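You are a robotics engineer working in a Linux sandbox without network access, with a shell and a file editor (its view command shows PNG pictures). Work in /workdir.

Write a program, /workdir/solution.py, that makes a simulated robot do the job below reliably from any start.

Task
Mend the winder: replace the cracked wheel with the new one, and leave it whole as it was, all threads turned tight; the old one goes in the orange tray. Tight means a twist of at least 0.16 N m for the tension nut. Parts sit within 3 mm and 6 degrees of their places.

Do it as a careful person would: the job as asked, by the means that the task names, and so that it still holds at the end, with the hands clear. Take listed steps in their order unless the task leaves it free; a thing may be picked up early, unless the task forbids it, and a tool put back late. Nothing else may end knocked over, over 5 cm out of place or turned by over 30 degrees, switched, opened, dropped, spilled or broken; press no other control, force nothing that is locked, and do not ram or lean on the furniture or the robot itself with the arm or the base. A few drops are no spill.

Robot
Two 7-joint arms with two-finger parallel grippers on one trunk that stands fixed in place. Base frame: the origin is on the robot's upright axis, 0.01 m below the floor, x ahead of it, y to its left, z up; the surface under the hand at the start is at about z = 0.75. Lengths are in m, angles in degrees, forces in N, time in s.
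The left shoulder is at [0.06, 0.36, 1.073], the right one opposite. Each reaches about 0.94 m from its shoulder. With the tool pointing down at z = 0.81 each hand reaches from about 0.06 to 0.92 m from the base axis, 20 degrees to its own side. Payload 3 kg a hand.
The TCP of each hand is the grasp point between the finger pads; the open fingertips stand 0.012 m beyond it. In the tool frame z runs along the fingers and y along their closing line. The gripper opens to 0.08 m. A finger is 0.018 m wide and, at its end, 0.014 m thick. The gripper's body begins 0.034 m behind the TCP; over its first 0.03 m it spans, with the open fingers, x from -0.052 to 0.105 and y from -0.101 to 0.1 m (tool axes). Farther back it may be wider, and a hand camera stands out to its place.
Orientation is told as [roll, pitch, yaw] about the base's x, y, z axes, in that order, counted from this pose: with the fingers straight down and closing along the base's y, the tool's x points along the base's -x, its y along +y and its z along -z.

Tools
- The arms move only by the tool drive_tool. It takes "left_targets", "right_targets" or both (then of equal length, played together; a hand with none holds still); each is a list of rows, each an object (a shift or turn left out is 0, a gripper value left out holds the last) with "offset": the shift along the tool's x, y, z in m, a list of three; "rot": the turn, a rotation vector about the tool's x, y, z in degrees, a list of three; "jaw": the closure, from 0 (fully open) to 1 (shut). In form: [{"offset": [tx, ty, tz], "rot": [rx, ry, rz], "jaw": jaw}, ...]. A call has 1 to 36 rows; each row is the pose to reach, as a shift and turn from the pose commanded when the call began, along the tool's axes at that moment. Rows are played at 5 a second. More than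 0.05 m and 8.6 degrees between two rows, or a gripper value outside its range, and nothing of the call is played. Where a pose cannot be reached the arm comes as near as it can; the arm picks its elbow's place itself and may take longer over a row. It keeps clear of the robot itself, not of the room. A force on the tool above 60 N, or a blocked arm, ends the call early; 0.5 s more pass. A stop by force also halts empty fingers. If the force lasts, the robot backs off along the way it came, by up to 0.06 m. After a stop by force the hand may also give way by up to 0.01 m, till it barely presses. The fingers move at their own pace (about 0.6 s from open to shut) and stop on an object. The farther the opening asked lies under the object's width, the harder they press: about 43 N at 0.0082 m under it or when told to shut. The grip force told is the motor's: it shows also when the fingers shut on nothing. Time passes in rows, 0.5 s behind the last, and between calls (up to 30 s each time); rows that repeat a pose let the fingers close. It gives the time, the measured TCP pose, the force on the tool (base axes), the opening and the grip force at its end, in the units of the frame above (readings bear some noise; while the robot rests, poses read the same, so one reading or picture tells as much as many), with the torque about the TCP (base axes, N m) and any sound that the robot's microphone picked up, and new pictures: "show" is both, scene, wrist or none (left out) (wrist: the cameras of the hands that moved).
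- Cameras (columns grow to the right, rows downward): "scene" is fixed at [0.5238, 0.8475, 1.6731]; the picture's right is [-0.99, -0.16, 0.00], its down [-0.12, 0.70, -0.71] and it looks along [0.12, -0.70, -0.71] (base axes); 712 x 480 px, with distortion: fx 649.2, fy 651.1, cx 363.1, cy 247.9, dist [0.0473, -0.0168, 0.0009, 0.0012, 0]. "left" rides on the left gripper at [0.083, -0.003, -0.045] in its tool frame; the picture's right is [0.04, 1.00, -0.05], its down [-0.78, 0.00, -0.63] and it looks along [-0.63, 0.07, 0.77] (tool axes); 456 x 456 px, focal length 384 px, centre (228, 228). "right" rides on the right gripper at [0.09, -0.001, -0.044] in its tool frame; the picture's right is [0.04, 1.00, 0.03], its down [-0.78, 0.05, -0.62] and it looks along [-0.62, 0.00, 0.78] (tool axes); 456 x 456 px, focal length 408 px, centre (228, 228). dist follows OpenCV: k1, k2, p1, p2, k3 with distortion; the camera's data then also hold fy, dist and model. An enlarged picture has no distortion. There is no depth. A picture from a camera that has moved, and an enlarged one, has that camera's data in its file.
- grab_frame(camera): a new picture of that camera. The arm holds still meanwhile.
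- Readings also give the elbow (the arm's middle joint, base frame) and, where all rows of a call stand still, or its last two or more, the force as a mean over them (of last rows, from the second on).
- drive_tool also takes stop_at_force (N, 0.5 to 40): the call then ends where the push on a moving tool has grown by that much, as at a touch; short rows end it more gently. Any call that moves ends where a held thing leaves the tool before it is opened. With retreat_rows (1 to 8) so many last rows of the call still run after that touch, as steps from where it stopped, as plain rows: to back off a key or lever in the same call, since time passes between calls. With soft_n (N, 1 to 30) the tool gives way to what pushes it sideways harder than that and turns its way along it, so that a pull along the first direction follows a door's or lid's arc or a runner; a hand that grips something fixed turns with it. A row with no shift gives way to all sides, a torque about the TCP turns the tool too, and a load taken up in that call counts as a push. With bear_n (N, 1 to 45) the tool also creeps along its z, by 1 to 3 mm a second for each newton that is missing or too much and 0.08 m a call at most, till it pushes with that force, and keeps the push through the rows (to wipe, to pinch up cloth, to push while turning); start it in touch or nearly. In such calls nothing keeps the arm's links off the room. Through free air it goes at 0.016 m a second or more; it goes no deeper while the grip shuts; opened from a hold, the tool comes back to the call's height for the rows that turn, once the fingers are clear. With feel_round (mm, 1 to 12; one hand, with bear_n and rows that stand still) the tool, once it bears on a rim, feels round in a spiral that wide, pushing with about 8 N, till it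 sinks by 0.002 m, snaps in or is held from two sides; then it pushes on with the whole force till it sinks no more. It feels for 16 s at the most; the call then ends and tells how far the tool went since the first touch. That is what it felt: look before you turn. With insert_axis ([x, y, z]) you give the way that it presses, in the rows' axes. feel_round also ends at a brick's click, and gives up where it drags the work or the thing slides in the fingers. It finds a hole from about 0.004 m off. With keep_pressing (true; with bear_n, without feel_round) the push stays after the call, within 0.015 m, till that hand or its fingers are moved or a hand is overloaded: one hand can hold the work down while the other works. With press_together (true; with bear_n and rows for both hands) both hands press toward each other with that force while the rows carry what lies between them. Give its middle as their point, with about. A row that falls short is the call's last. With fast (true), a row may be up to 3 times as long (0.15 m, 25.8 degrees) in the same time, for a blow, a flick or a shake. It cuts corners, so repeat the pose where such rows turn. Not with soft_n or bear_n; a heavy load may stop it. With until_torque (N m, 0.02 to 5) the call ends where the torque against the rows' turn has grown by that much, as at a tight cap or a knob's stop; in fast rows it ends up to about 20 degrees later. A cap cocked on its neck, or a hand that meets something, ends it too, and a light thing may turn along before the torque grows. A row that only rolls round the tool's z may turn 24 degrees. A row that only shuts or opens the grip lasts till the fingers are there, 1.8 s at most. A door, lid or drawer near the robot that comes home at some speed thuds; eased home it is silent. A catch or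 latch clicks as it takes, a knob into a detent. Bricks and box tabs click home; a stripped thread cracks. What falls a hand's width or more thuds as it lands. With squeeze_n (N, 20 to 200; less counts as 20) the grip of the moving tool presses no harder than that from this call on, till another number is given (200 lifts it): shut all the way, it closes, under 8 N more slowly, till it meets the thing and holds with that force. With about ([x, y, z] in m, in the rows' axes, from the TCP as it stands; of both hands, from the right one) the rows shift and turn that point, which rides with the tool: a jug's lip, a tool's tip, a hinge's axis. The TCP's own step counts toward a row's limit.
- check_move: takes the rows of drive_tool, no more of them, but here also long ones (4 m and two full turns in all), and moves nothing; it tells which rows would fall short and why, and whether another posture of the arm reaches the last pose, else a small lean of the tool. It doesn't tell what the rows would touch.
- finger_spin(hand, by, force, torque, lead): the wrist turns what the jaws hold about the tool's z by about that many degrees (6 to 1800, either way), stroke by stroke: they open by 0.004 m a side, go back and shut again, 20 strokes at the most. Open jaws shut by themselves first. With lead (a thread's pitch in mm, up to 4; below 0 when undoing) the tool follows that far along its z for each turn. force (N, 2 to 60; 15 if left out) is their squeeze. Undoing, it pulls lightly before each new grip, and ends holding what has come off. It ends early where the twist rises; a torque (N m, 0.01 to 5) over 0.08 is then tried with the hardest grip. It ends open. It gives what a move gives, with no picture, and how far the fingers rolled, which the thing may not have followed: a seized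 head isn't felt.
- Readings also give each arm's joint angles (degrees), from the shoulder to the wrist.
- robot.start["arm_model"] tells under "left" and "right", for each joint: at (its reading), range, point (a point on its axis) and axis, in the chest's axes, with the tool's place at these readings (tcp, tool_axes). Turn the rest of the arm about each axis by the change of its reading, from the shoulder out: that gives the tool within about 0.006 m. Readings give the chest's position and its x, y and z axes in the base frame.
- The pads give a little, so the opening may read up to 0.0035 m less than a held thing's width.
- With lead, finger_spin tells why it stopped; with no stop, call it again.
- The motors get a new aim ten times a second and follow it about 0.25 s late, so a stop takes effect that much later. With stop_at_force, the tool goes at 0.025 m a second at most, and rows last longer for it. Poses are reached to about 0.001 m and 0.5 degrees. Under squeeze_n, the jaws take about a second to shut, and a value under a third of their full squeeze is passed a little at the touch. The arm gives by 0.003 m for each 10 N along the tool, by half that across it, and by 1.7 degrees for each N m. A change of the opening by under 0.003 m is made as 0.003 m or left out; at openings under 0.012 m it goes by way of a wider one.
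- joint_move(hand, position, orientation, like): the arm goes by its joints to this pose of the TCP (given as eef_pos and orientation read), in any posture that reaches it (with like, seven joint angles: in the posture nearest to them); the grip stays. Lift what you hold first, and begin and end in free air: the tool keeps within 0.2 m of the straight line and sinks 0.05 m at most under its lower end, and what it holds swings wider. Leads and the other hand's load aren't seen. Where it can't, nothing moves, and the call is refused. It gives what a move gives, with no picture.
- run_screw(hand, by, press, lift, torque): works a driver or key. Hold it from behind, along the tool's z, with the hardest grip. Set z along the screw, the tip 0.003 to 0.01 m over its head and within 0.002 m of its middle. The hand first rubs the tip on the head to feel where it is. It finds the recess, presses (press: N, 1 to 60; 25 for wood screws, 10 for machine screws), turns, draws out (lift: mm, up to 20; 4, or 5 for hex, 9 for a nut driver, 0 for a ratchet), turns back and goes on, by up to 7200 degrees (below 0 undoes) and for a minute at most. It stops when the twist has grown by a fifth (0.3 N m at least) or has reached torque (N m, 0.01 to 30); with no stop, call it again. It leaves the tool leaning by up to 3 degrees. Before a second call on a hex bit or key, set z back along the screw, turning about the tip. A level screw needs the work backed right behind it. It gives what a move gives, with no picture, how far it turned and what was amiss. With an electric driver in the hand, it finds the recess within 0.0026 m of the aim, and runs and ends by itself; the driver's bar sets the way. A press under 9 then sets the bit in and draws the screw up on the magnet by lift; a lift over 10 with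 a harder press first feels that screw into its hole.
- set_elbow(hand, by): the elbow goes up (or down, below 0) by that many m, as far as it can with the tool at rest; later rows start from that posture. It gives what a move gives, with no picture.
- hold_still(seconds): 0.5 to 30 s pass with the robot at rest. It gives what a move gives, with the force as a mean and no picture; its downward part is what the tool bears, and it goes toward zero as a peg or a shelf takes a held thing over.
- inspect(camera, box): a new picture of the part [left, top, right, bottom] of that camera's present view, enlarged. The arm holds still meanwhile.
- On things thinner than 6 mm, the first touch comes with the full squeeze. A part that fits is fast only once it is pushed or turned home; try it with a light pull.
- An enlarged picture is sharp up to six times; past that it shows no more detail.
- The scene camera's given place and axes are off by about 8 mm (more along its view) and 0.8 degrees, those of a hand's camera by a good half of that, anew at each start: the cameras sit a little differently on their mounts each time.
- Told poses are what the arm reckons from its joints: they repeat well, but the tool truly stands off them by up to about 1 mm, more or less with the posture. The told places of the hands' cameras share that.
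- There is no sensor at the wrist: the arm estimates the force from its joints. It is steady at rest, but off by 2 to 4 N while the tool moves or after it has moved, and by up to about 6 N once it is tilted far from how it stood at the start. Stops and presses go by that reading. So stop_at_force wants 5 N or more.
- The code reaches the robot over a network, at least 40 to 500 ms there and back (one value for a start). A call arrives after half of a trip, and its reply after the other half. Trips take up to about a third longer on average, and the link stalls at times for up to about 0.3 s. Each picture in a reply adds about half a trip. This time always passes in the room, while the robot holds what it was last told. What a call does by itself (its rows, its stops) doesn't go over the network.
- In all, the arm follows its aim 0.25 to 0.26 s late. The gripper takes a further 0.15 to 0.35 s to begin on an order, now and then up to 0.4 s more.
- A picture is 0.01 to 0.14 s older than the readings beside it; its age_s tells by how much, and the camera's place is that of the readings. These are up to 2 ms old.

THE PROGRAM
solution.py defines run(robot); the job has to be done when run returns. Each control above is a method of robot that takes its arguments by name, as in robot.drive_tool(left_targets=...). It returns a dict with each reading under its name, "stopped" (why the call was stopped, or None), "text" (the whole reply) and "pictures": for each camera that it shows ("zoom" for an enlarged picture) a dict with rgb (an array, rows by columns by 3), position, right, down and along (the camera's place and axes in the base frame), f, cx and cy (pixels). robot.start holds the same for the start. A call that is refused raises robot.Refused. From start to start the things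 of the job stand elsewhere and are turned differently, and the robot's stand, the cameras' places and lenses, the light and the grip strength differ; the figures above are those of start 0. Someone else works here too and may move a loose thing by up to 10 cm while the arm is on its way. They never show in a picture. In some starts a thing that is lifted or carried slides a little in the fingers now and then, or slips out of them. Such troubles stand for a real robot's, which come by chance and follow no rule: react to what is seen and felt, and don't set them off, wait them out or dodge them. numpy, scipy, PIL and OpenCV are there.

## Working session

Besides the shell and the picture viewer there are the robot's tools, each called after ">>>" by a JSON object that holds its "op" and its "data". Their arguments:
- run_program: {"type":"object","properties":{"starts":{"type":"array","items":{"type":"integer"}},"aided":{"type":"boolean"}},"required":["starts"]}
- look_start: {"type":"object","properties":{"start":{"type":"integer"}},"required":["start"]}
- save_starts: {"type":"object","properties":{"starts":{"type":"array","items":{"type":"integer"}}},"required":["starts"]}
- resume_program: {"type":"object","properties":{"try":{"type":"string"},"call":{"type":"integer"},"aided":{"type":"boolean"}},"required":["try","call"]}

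Start 0 reads:
t: 0.0
left_eef_pos: [0.6473, 0.2318, 1.1093]
left_orientation: [0.0, 0.0, 0.0]
left_force: [-0.5, 0.3, 0.2]
left_moment: [-0.03, -0.04, 0.0]
left_width: 0.08
left_finger_force: 0.0
left_joint angles: [7.1, 7.8, 5.5, 102.9, -0.8, 69.3, 12.9]
left_elbow: [0.1831, 0.337, 1.375]
right_eef_pos: [0.4994, -0.2268, 1.0352]
right_orientation: [0.0, 0.0, -0.1]
right_force: [0.0, 0.1, -0.1]
right_moment: [-0.01, -0.01, 0.0]
right_width: 0.08
right_finger_force: 0.0
right_joint angles: [9.6, -12.7, 7.1, 138.3, 1.9, 54.3, 15.5]
right_elbow: [0.068, -0.348, 1.399]
chest position: [0.0, 0.0002, 1.0731]
chest axes: [[1.0, -0.0005, 0.0], [0.0005, 1.0, 0.0], [0.0, 0.0, 1.0]]
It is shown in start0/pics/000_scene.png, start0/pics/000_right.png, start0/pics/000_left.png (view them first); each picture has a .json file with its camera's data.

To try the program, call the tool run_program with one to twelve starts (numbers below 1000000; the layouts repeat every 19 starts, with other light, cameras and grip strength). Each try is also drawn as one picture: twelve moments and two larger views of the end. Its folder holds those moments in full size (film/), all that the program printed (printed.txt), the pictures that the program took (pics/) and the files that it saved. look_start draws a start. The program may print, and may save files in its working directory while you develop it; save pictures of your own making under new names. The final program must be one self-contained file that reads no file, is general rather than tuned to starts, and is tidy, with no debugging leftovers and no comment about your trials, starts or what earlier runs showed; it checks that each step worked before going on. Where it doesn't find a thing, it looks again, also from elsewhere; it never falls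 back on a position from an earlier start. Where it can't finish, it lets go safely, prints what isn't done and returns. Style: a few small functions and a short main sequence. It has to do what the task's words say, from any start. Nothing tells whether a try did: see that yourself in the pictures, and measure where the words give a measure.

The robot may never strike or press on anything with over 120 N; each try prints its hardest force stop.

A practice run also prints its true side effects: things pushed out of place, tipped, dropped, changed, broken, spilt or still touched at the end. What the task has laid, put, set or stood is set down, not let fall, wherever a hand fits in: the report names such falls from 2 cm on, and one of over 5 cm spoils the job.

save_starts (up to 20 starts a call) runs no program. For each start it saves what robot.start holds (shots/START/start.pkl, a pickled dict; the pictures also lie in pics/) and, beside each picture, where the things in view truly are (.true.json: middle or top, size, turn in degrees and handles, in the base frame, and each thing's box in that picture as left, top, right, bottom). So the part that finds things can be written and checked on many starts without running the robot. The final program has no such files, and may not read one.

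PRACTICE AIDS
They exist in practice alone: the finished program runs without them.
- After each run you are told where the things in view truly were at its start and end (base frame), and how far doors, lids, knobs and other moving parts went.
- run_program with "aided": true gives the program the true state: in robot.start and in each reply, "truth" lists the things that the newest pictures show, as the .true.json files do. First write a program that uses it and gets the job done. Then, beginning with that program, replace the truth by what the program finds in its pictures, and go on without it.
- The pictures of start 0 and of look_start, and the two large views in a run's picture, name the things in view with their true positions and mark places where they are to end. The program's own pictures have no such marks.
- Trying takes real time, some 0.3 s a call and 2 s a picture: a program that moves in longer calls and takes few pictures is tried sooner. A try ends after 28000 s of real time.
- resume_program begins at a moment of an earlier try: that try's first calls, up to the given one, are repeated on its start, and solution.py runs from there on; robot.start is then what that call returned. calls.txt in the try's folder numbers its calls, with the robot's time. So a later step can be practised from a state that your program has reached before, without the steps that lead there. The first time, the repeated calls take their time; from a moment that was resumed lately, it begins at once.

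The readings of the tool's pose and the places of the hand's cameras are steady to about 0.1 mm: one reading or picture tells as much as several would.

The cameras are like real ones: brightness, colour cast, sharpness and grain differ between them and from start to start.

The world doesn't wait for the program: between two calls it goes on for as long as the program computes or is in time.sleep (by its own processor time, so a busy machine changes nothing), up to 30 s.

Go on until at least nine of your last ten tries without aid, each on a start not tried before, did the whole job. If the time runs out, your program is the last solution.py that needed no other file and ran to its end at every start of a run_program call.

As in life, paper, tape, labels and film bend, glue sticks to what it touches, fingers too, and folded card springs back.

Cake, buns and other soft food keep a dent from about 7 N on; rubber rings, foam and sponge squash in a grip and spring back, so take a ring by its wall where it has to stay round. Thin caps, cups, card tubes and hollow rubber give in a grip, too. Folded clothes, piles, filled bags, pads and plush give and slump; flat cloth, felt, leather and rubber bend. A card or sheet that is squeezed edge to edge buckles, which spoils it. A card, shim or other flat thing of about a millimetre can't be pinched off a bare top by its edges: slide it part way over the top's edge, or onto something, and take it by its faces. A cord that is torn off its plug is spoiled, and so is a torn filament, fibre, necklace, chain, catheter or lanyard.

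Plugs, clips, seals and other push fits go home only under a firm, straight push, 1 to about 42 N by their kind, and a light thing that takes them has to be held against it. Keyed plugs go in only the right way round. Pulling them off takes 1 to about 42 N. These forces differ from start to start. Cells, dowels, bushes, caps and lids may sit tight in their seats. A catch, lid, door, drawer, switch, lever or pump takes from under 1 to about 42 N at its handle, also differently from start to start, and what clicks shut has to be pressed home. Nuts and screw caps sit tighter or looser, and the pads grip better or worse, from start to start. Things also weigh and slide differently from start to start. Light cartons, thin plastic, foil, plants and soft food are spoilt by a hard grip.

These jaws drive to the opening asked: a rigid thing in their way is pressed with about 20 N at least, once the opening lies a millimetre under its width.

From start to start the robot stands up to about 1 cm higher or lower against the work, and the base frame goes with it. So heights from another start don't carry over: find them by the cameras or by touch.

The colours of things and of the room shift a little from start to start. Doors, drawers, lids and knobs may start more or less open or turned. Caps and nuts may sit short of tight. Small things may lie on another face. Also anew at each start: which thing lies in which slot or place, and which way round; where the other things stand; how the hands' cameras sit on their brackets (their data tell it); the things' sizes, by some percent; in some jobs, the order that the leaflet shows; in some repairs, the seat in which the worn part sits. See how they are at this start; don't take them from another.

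```bash
cd /workdir && ls -laR . | head -50 && cat start0/pics/*.json; nproc; free -g
```

```text
.:
total 16
drwxr-xr-x  4 agent agent 4096 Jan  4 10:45 .
drwxr-xr-x 22 root  root  4096 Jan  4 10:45 ..
drwxr-xr-x  2 agent agent 4096 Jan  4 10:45 pics
drwxr-xr-x  3 agent agent 4096 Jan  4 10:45 start0

./pics:
total 8
drwxr-xr-x 2 agent agent 4096 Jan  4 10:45 .
drwxr-xr-x 4 agent agent 4096 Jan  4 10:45 ..

./start0:
total 12
drwxr-xr-x 3 agent agent 4096 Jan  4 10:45 .
drwxr-xr-x 4 agent agent 4096 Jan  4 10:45 ..
drwxr-xr-x 2 agent agent 4096 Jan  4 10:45 pics

./start0/pics:
total 1016
drwxr-xr-x 2 agent agent   4096 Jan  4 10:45 .
drwxr-xr-x 3 agent agent   4096 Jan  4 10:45 ..
-rw-r--r-- 1 agent agent    198 Jan  1  1970 000_left.json
-rw-r--r-- 1 agent agent 310366 Jan  1  1970 000_left.png
-rw-r--r-- 1 agent agent    199 Jan  1  1970 000_right.json
-rw-r--r-- 1 agent agent 253677 Jan  1  1970 000_right.png
-rw-r--r-- 1 agent agent    275 Jan  1  1970 000_scene.json
-rw-r--r-- 1 agent agent 452220 Jan  1  1970 000_scene.png
{"position": [0.5648, 0.2285, 1.1549], "right": [-0.0411, 0.9977, 0.0533], "down": [0.7769, -0.0017, 0.6297], "along": [0.6283, 0.0673, -0.775], "f": 383.8, "cx": 228.0, "cy": 228.0, "age_s": 0.045}{"position": [0.4094, -0.2274, 1.0781], "right": [-0.0348, 0.999, -0.0265], "down": [0.7836, 0.0437, 0.6196], "along": [0.6202, 0.0008, -0.7844], "f": 408.3, "cx": 228.0, "cy": 228.0, "age_s": 0.024}{"position": [0.5238, 0.8475, 1.6731], "right": [-0.9864, -0.1644, 0.0], "down": [-0.1162, 0.697, -0.7076], "along": [0.1163, -0.698, -0.7066], "f": 649.2, "cx": 363.1, "cy": 247.9, "fy": 651.1, "dist": [0.0473, -0.0168, 0.0009, 0.0012, 0], "model": "radial", "age_s": 0.029}2
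               total        used        free      shared  buff/cache   available
Mem:               3           0           3           0           0           3
Swap:              0           0           0
```

View /workdir/start0/pics/000_scene.png

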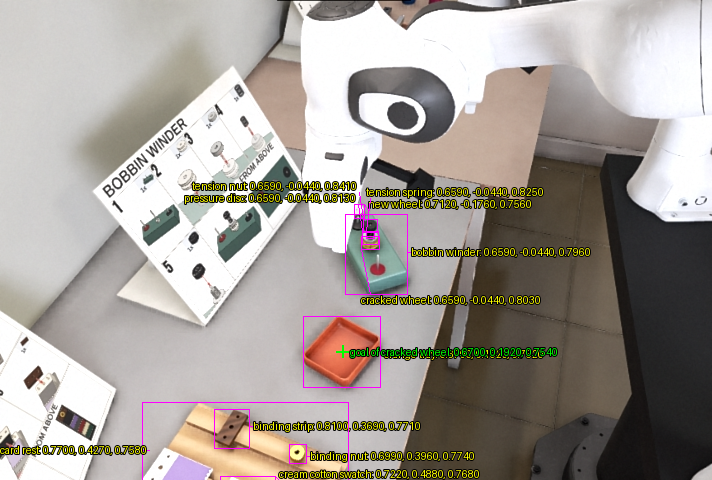

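View /workdir/start0/pics/000_right.png

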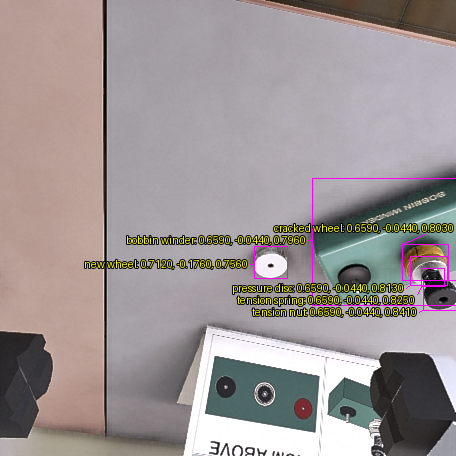

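View /workdir/start0/pics/000_left.png

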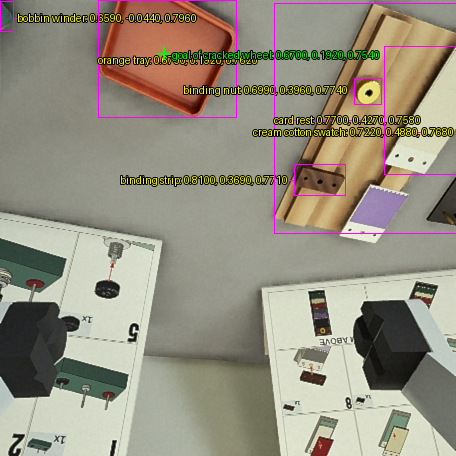

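>>> {"op": "save_starts", "data": {"starts": [0,1,2,3,4,5,6,7,8,9,10,11,12,13,14,15,16,17,18]}}

```text
shots/0: start.pkl, pics/000_scene.true.json, pics/000_right.true.json, pics/000_left.true.json
shots/1: start.pkl, pics/000_scene.true.json, pics/000_right.true.json, pics/000_left.true.json
shots/2: start.pkl, pics/000_scene.true.json, pics/000_right.true.json, pics/000_left.true.json
shots/3: start.pkl, pics/000_scene.true.json, pics/000_right.true.json, pics/000_left.true.json
shots/4: start.pkl, pics/000_scene.true.json, pics/000_right.true.json, pics/000_left.true.json
shots/5: start.pkl, pics/000_scene.true.json, pics/000_right.true.json, pics/000_left.true.json
shots/6: start.pkl, pics/000_scene.true.json, pics/000_right.true.json, pics/000_left.true.json
shots/7: start.pkl, pics/000_scene.true.json, pics/000_right.true.json, pics/000_left.true.json
shots/8: start.pkl, pics/000_scene.true.json, pics/000_right.true.json, pics/000_left.true.json
shots/9: start.pkl, pics/000_scene.true.json, pics/000_right.true.json, pics/000_left.true.json
shots/10: start.pkl, pics/000_scene.true.json, pics/000_right.true.json, pics/000_left.true.json
shots/11: start.pkl, pics/000_scene.true.json, pics/000_right.true.json, pics/000_left.true.json
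shots/12: start.pkl, pics/000_scene.true.json, pics/000_right.true.json, pics/000_left.true.json
shots/13: start.pkl, pics/000_scene.true.json, pics/000_right.true.json, pics/000_left.true.json
shots/14: start.pkl, pics/000_scene.true.json, pics/000_right.true.json, pics/000_left.true.json
shots/15: start.pkl, pics/000_scene.true.json, pics/000_right.true.json, pics/000_left.true.json
shots/16: start.pkl, pics/000_scene.true.json, pics/000_right.true.json, pics/000_left.true.json
shots/17: start.pkl, pics/000_scene.true.json, pics/000_right.true.json, pics/000_left.true.json
shots/18: start.pkl, pics/000_scene.true.json, pics/000_right.true.json, pics/000_left.true.json
```

```bash
cd /workdir && ls -R shots/0; for c in scene right left; do cat shots/0/pics/000_$c.true.json; echo; done; python3 -c "
import pickle
d=pickle.load(open('shots/0/start.pkl','rb'))
for k,v in d.items():
    if k=='pictures':
        for c,p in v.items(): print(c,{a:(b if a!='rgb' else b.shape) for a,b in p.items()})
    else: print(k,repr(v))
"; python3 -c "import cv2,scipy,numpy,sys;print(cv2.__version__,scipy.__version__,numpy.__version__,sys.version)"; pip list 2>/dev/null
```

```text
shots/0:
pics
start.pkl

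shots/0/pics:
000_left.json
000_left.png
000_left.true.json
000_right.json
000_right.png
000_right.true.json
000_scene.json
000_scene.png
000_scene.true.json
{"time_s": 0.0, "things": [{"name": "bobbin winder", "centre": [0.659, -0.044, 0.796], "size": [0.176, 0.084, 0.093], "yaw": -59.0, "tilt": 0, "foot_top_z": [0.75, 0.843], "box": [345, 214, 407, 294]}, {"name": "new wheel", "centre": [0.712, -0.176, 0.756], "size": [0.035, 0.035, 0.012], "yaw": -62.0, "tilt": 0, "foot_top_z": [0.75, 0.762], "box": [354, 204, 364, 218]}, {"name": "pressure disc", "centre": [0.659, -0.044, 0.813], "size": [0.03, 0.028, 0.007], "yaw": -59.0, "tilt": 0, "foot_top_z": [0.809, 0.817], "box": [362, 231, 378, 244]}, {"name": "tension spring", "centre": [0.659, -0.044, 0.825], "size": [0.015, 0.015, 0.017], "yaw": -59.0, "tilt": 0, "foot_top_z": [0.817, 0.833], "box": [366, 231, 374, 238]}, {"name": "tension nut", "centre": [0.659, -0.044, 0.841], "size": [0.026, 0.026, 0.014], "yaw": -59.0, "tilt": 0, "foot_top_z": [0.834, 0.848], "box": [363, 219, 377, 232]}, {"name": "cracked wheel", "centre": [0.659, -0.044, 0.803], "size": [0.035, 0.035, 0.012], "yaw": -59.0, "tilt": 0, "foot_top_z": [0.797, 0.809], "box": [361, 236, 379, 249]}, {"name": "orange tray", "top": [0.67, 0.192, 0.754], "size": [0.095, 0.079], "yaw": -114.0}, {"name": "orange tray", "centre": [0.67, 0.192, 0.762], "size": [0.109, 0.094, 0.024], "yaw": -114.0, "tilt": 0, "foot_top_z": [0.75, 0.774], "box": [303, 316, 380, 387]}, {"name": "binding nut", "centre": [0.699, 0.396, 0.774], "size": [0.024, 0.024, 0.014], "yaw": -104.0, "tilt": 0, "foot_top_z": [0.767, 0.78], "box": [289, 444, 306, 463]}, {"name": "binding strip", "centre": [0.81, 0.369, 0.771], "size": [0.056, 0.026, 0.008], "yaw": -104.0, "tilt": 0, "foot_top_z": [0.767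, 0.775], "box": [214, 409, 249, 448]}, {"name": "card rest", "centre": [0.77, 0.427, 0.758], "size": [0.147, 0.266, 0.017], "yaw": -104.0, "tilt": 0, "foot_top_z": [0.75, 0.767], "box": [142, 402, 348, 497]}, {"name": "cream cotton swatch", "centre": [0.722, 0.488, 0.768], "size": [0.056, 0.145, 0.003], "yaw": -104.0, "tilt": 0, "foot_top_z": [0.767, 0.77], "box": [220, 476, 275, 497]}]}
{"time_s": 0.0, "things": [{"name": "bobbin winder", "centre": [0.659, -0.044, 0.796], "size": [0.176, 0.084, 0.093], "yaw": -59.0, "tilt": 0, "foot_top_z": [0.75, 0.843], "box": [312, 178, 456, 305]}, {"name": "new wheel", "centre": [0.712, -0.176, 0.756], "size": [0.035, 0.035, 0.012], "yaw": -62.0, "tilt": 0, "foot_top_z": [0.75, 0.762], "box": [254, 246, 287, 278]}, {"name": "pressure disc", "centre": [0.659, -0.044, 0.813], "size": [0.03, 0.028, 0.007], "yaw": -59.0, "tilt": 0, "foot_top_z": [0.809, 0.817], "box": [410, 256, 447, 285]}, {"name": "tension spring", "centre": [0.659, -0.044, 0.825], "size": [0.015, 0.015, 0.017], "yaw": -59.0, "tilt": 0, "foot_top_z": [0.817, 0.833], "box": [421, 268, 444, 286]}, {"name": "tension nut", "centre": [0.659, -0.044, 0.841], "size": [0.026, 0.026, 0.014], "yaw": -59.0, "tilt": 0, "foot_top_z": [0.834, 0.848], "box": [423, 280, 456, 310]}, {"name": "cracked wheel", "centre": [0.659, -0.044, 0.803], "size": [0.035, 0.035, 0.012], "yaw": -59.0, "tilt": 0, "foot_top_z": [0.797, 0.809], "box": [402, 244, 448, 280]}, {"name": "orange tray", "top": [0.67, 0.192, 0.754], "size": [0.095, 0.079], "yaw": -114.0}, {"name": "orange tray", "centre": [0.67, 0.192, 0.762], "size": [0.109, 0.094, 0.024], "yaw": -114.0, "tilt": 0, "foot_top_z": [0.75, 0.774]}, {"name": "binding nut", "centre": [0.699, 0.396, 0.774], "size": [0.024, 0.024, 0.014], "yaw": -104.0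, "tilt": 0, "foot_top_z": [0.767, 0.78]}, {"name": "binding strip", "centre": [0.81, 0.369, 0.771], "size": [0.056, 0.026, 0.008], "yaw": -104.0, "tilt": 0, "foot_top_z": [0.767, 0.775]}, {"name": "card rest", "centre": [0.77, 0.427, 0.758], "size": [0.147, 0.266, 0.017], "yaw": -104.0, "tilt": 0, "foot_top_z": [0.75, 0.767]}, {"name": "cream cotton swatch", "centre": [0.722, 0.488, 0.768], "size": [0.056, 0.145, 0.003], "yaw": -104.0, "tilt": 0, "foot_top_z": [0.767, 0.77]}]}
{"time_s": 0.0, "things": [{"name": "bobbin winder", "centre": [0.659, -0.044, 0.796], "size": [0.176, 0.084, 0.093], "yaw": -59.0, "tilt": 0, "foot_top_z": [0.75, 0.843], "box": [0, 1, 13, 31]}, {"name": "new wheel", "centre": [0.712, -0.176, 0.756], "size": [0.035, 0.035, 0.012], "yaw": -62.0, "tilt": 0, "foot_top_z": [0.75, 0.762]}, {"name": "pressure disc", "centre": [0.659, -0.044, 0.813], "size": [0.03, 0.028, 0.007], "yaw": -59.0, "tilt": 0, "foot_top_z": [0.809, 0.817]}, {"name": "tension spring", "centre": [0.659, -0.044, 0.825], "size": [0.015, 0.015, 0.017], "yaw": -59.0, "tilt": 0, "foot_top_z": [0.817, 0.833]}, {"name": "tension nut", "centre": [0.659, -0.044, 0.841], "size": [0.026, 0.026, 0.014], "yaw": -59.0, "tilt": 0, "foot_top_z": [0.834, 0.848]}, {"name": "cracked wheel", "centre": [0.659, -0.044, 0.803], "size": [0.035, 0.035, 0.012], "yaw": -59.0, "tilt": 0, "foot_top_z": [0.797, 0.809]}, {"name": "orange tray", "top": [0.67, 0.192, 0.754], "size": [0.095, 0.079], "yaw": -114.0}, {"name": "orange tray", "centre": [0.67, 0.192, 0.762], "size": [0.109, 0.094, 0.024], "yaw": -114.0, "tilt": 0, "foot_top_z": [0.75, 0.774], "box": [98, 0, 236, 117]}, {"name": "binding nut", "centre": [0.699, 0.396, 0.774], "size": [0.024, 0.024, 0.014], "yaw": -104.0, "tilt": 0, "foot_top_z": [0.767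, 0.78], "box": [354, 78, 381, 104]}, {"name": "binding strip", "centre": [0.81, 0.369, 0.771], "size": [0.056, 0.026, 0.008], "yaw": -104.0, "tilt": 0, "foot_top_z": [0.767, 0.775], "box": [294, 164, 345, 195]}, {"name": "card rest", "centre": [0.77, 0.427, 0.758], "size": [0.147, 0.266, 0.017], "yaw": -104.0, "tilt": 0, "foot_top_z": [0.75, 0.767], "box": [274, 3, 456, 233]}, {"name": "cream cotton swatch", "centre": [0.722, 0.488, 0.768], "size": [0.056, 0.145, 0.003], "yaw": -104.0, "tilt": 0, "foot_top_z": [0.767, 0.77], "box": [384, 46, 456, 174]}]}
stopped None
text 't: 0.0\nleft_eef_pos: [0.6473, 0.2318, 1.1093]\nleft_orientation: [0.0, 0.0, 0.0]\nleft_force: [-0.5, 0.3, 0.2]\nleft_moment: [-0.03, -0.04, 0.0]\nleft_width: 0.08\nleft_finger_force: 0.0\nleft_joint angles: [7.1, 7.8, 5.5, 102.9, -0.8, 69.3, 12.9]\nleft_elbow: [0.1831, 0.337, 1.375]\nright_eef_pos: [0.4994, -0.2268, 1.0352]\nright_orientation: [0.0, 0.0, -0.1]\nright_force: [0.0, 0.1, -0.1]\nright_moment: [-0.01, -0.01, 0.0]\nright_width: 0.08\nright_finger_force: 0.0\nright_joint angles: [9.6, -12.7, 7.1, 138.3, 1.9, 54.3, 15.5]\nright_elbow: [0.068, -0.348, 1.399]\nchest position: [0.0, 0.0002, 1.0731]\nchest axes: [[1.0, -0.0005, 0.0], [0.0005, 1.0, 0.0], [0.0, 0.0, 1.0]]'
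t 0.0
left_eef_pos [0.6473, 0.2318, 1.1093]
left_orientation [0.0, 0.0, 0.0]
left_force [-0.5, 0.3, 0.2]
left_moment [-0.03, -0.04, 0.0]
left_width 0.08
left_finger_force 0.0
left_joint angles [7.1, 7.8, 5.5, 102.9, -0.8, 69.3, 12.9]
left_elbow [0.1831, 0.337, 1.375]
right_eef_pos [0.4994, -0.2268, 1.0352]
right_orientation [0.0, 0.0, -0.1]
right_force [0.0, 0.1, -0.1]
right_moment [-0.01, -0.01, 0.0]
right_width 0.08
right_finger_force 0.0
right_joint angles [9.6, -12.7, 7.1, 138.3, 1.9, 54.3, 15.5]
right_elbow [0.068, -0.348, 1.399]
chest position [0.0, 0.0002, 1.0731]
chest axes [[1.0, -0.0005, 0.0], [0.0005, 1.0, 0.0], [0.0, 0.0, 1.0]]
scene {'position': array([0.5238, 0.8475, 1.6731]), 'right': array([-0.9864, -0.1644,  0.    ]), 'down': array([-0.1162,  0.697 , -0.7076]), 'along': array([ 0.1163, -0.698 , -0.7066]), 'f': 649.2, 'cx': 363.1, 'cy': 247.9, 'fy': 651.1, 'dist': array([ 0.0473, -0.0168,  0.0009,  0.0012,  0.    ]), 'model': 'radial', 'age_s': 0.029, 'rgb': (480, 712, 3)}
right {'position': array([ 0.4094, -0.2274,  1.0781]), 'right': array([-0.0348,  0.999 , -0.0265]), 'down': array([0.7836, 0.0437, 0.6196]), 'along': array([ 0.6202,  0.0008, -0.7844]), 'f': 408.3, 'cx': 228.0, 'cy': 228.0, 'age_s': 0.024, 'rgb': (456, 456, 3)}
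left {'position': array([0.5648, 0.2285, 1.1549]), 'right': array([-0.0411,  0.9977,  0.0533]), 'down': array([ 0.7769, -0.0017,  0.6297]), 'along': array([ 0.6283,  0.0673, -0.775 ]), 'f': 383.8, 'cx': 228.0, 'cy': 228.0, 'age_s': 0.045, 'rgb': (456, 456, 3)}
arm_model {'left': {'at': [7.11, 7.85, 5.48, 102.88, -0.76, 69.32, 12.86], 'range': [[-164.0, 164.0], [-99.0, 99.0], [-164.0, 164.0], [6.0, 174.0], [-164.0, 164.0], [-33.0, 179.0], [-209.0, 119.0]], 'point': [[0.06, 0.36, 0.0], [0.06, 0.36, 0.0], [0.1028, 0.3547, 0.313], [0.1826, 0.3368, 0.3018], [0.5615, 0.2517, 0.2433], [0.5615, 0.2517, 0.2433], [0.6473, 0.2321, 0.1363]], 'axis': [[0.0, 0.0, -1.0], [0.1238, 0.9923, 0.0], [-0.1355, 0.0169, -0.9906], [0.2171, 0.9761, -0.013], [-0.9121, 0.2076, 0.3534], [0.2217, 0.9751, -0.0007], [0.0004, 0.0006, 1.0]], 'slides': [False, False, False, False, False, False, False], 'tcp': [0.6472, 0.232, 0.0363], 'tool_axes': [[-1.0, -0.0009, 0.0004], [-0.0009, 1.0, -0.0006], [-0.0004, -0.0006, -1.0]]}, 'right': {'at': [9.64, -12.73, 7.06, 138.34, 1.94, 54.28, 15.5], 'range': [[-164.0, 164.0], [-99.0, 99.0], [-164.0, 164.0], [6.0, 174.0], [-164.0, 164.0], [-33.0, 179.0], [-209.0, 119.0]], 'point': [[0.06, -0.36, 0.0], [0.06, -0.36, 0.0], [-0.0086, -0.3717, 0.3082], [0.0684, -0.3483, 0.3263], [0.4147, -0.25, 0.1692], [0.4147, -0.25, 0.1692], [0.4996, -0.2266, 0.0623]], 'axis': [[0.0, 0.0, 1.0], [-0.1675, 0.9859, 0.0], [-0.2172, -0.0369, 0.9754], [-0.2843, 0.9583, -0.0271], [0.783, 0.2159, -0.5834], [-0.2654, 0.9641, 0.0005], [0.0004, 0.0006, -1.0]], 'slides': [False, False, False, False, False, False, False], 'tcp': [0.4997, -0.2265, -0.0377], 'tool_axes': [[-1.0, 0.0019, -0.0004], [0.0019, 1.0, 0.0006], [0.0004, 0.0006, -1.0]]}}
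4.12.0 1.16.1 2.3.5 3.13.15 (main, Aug  5 2026, 12:25:43) [GCC 15.3.0]
```

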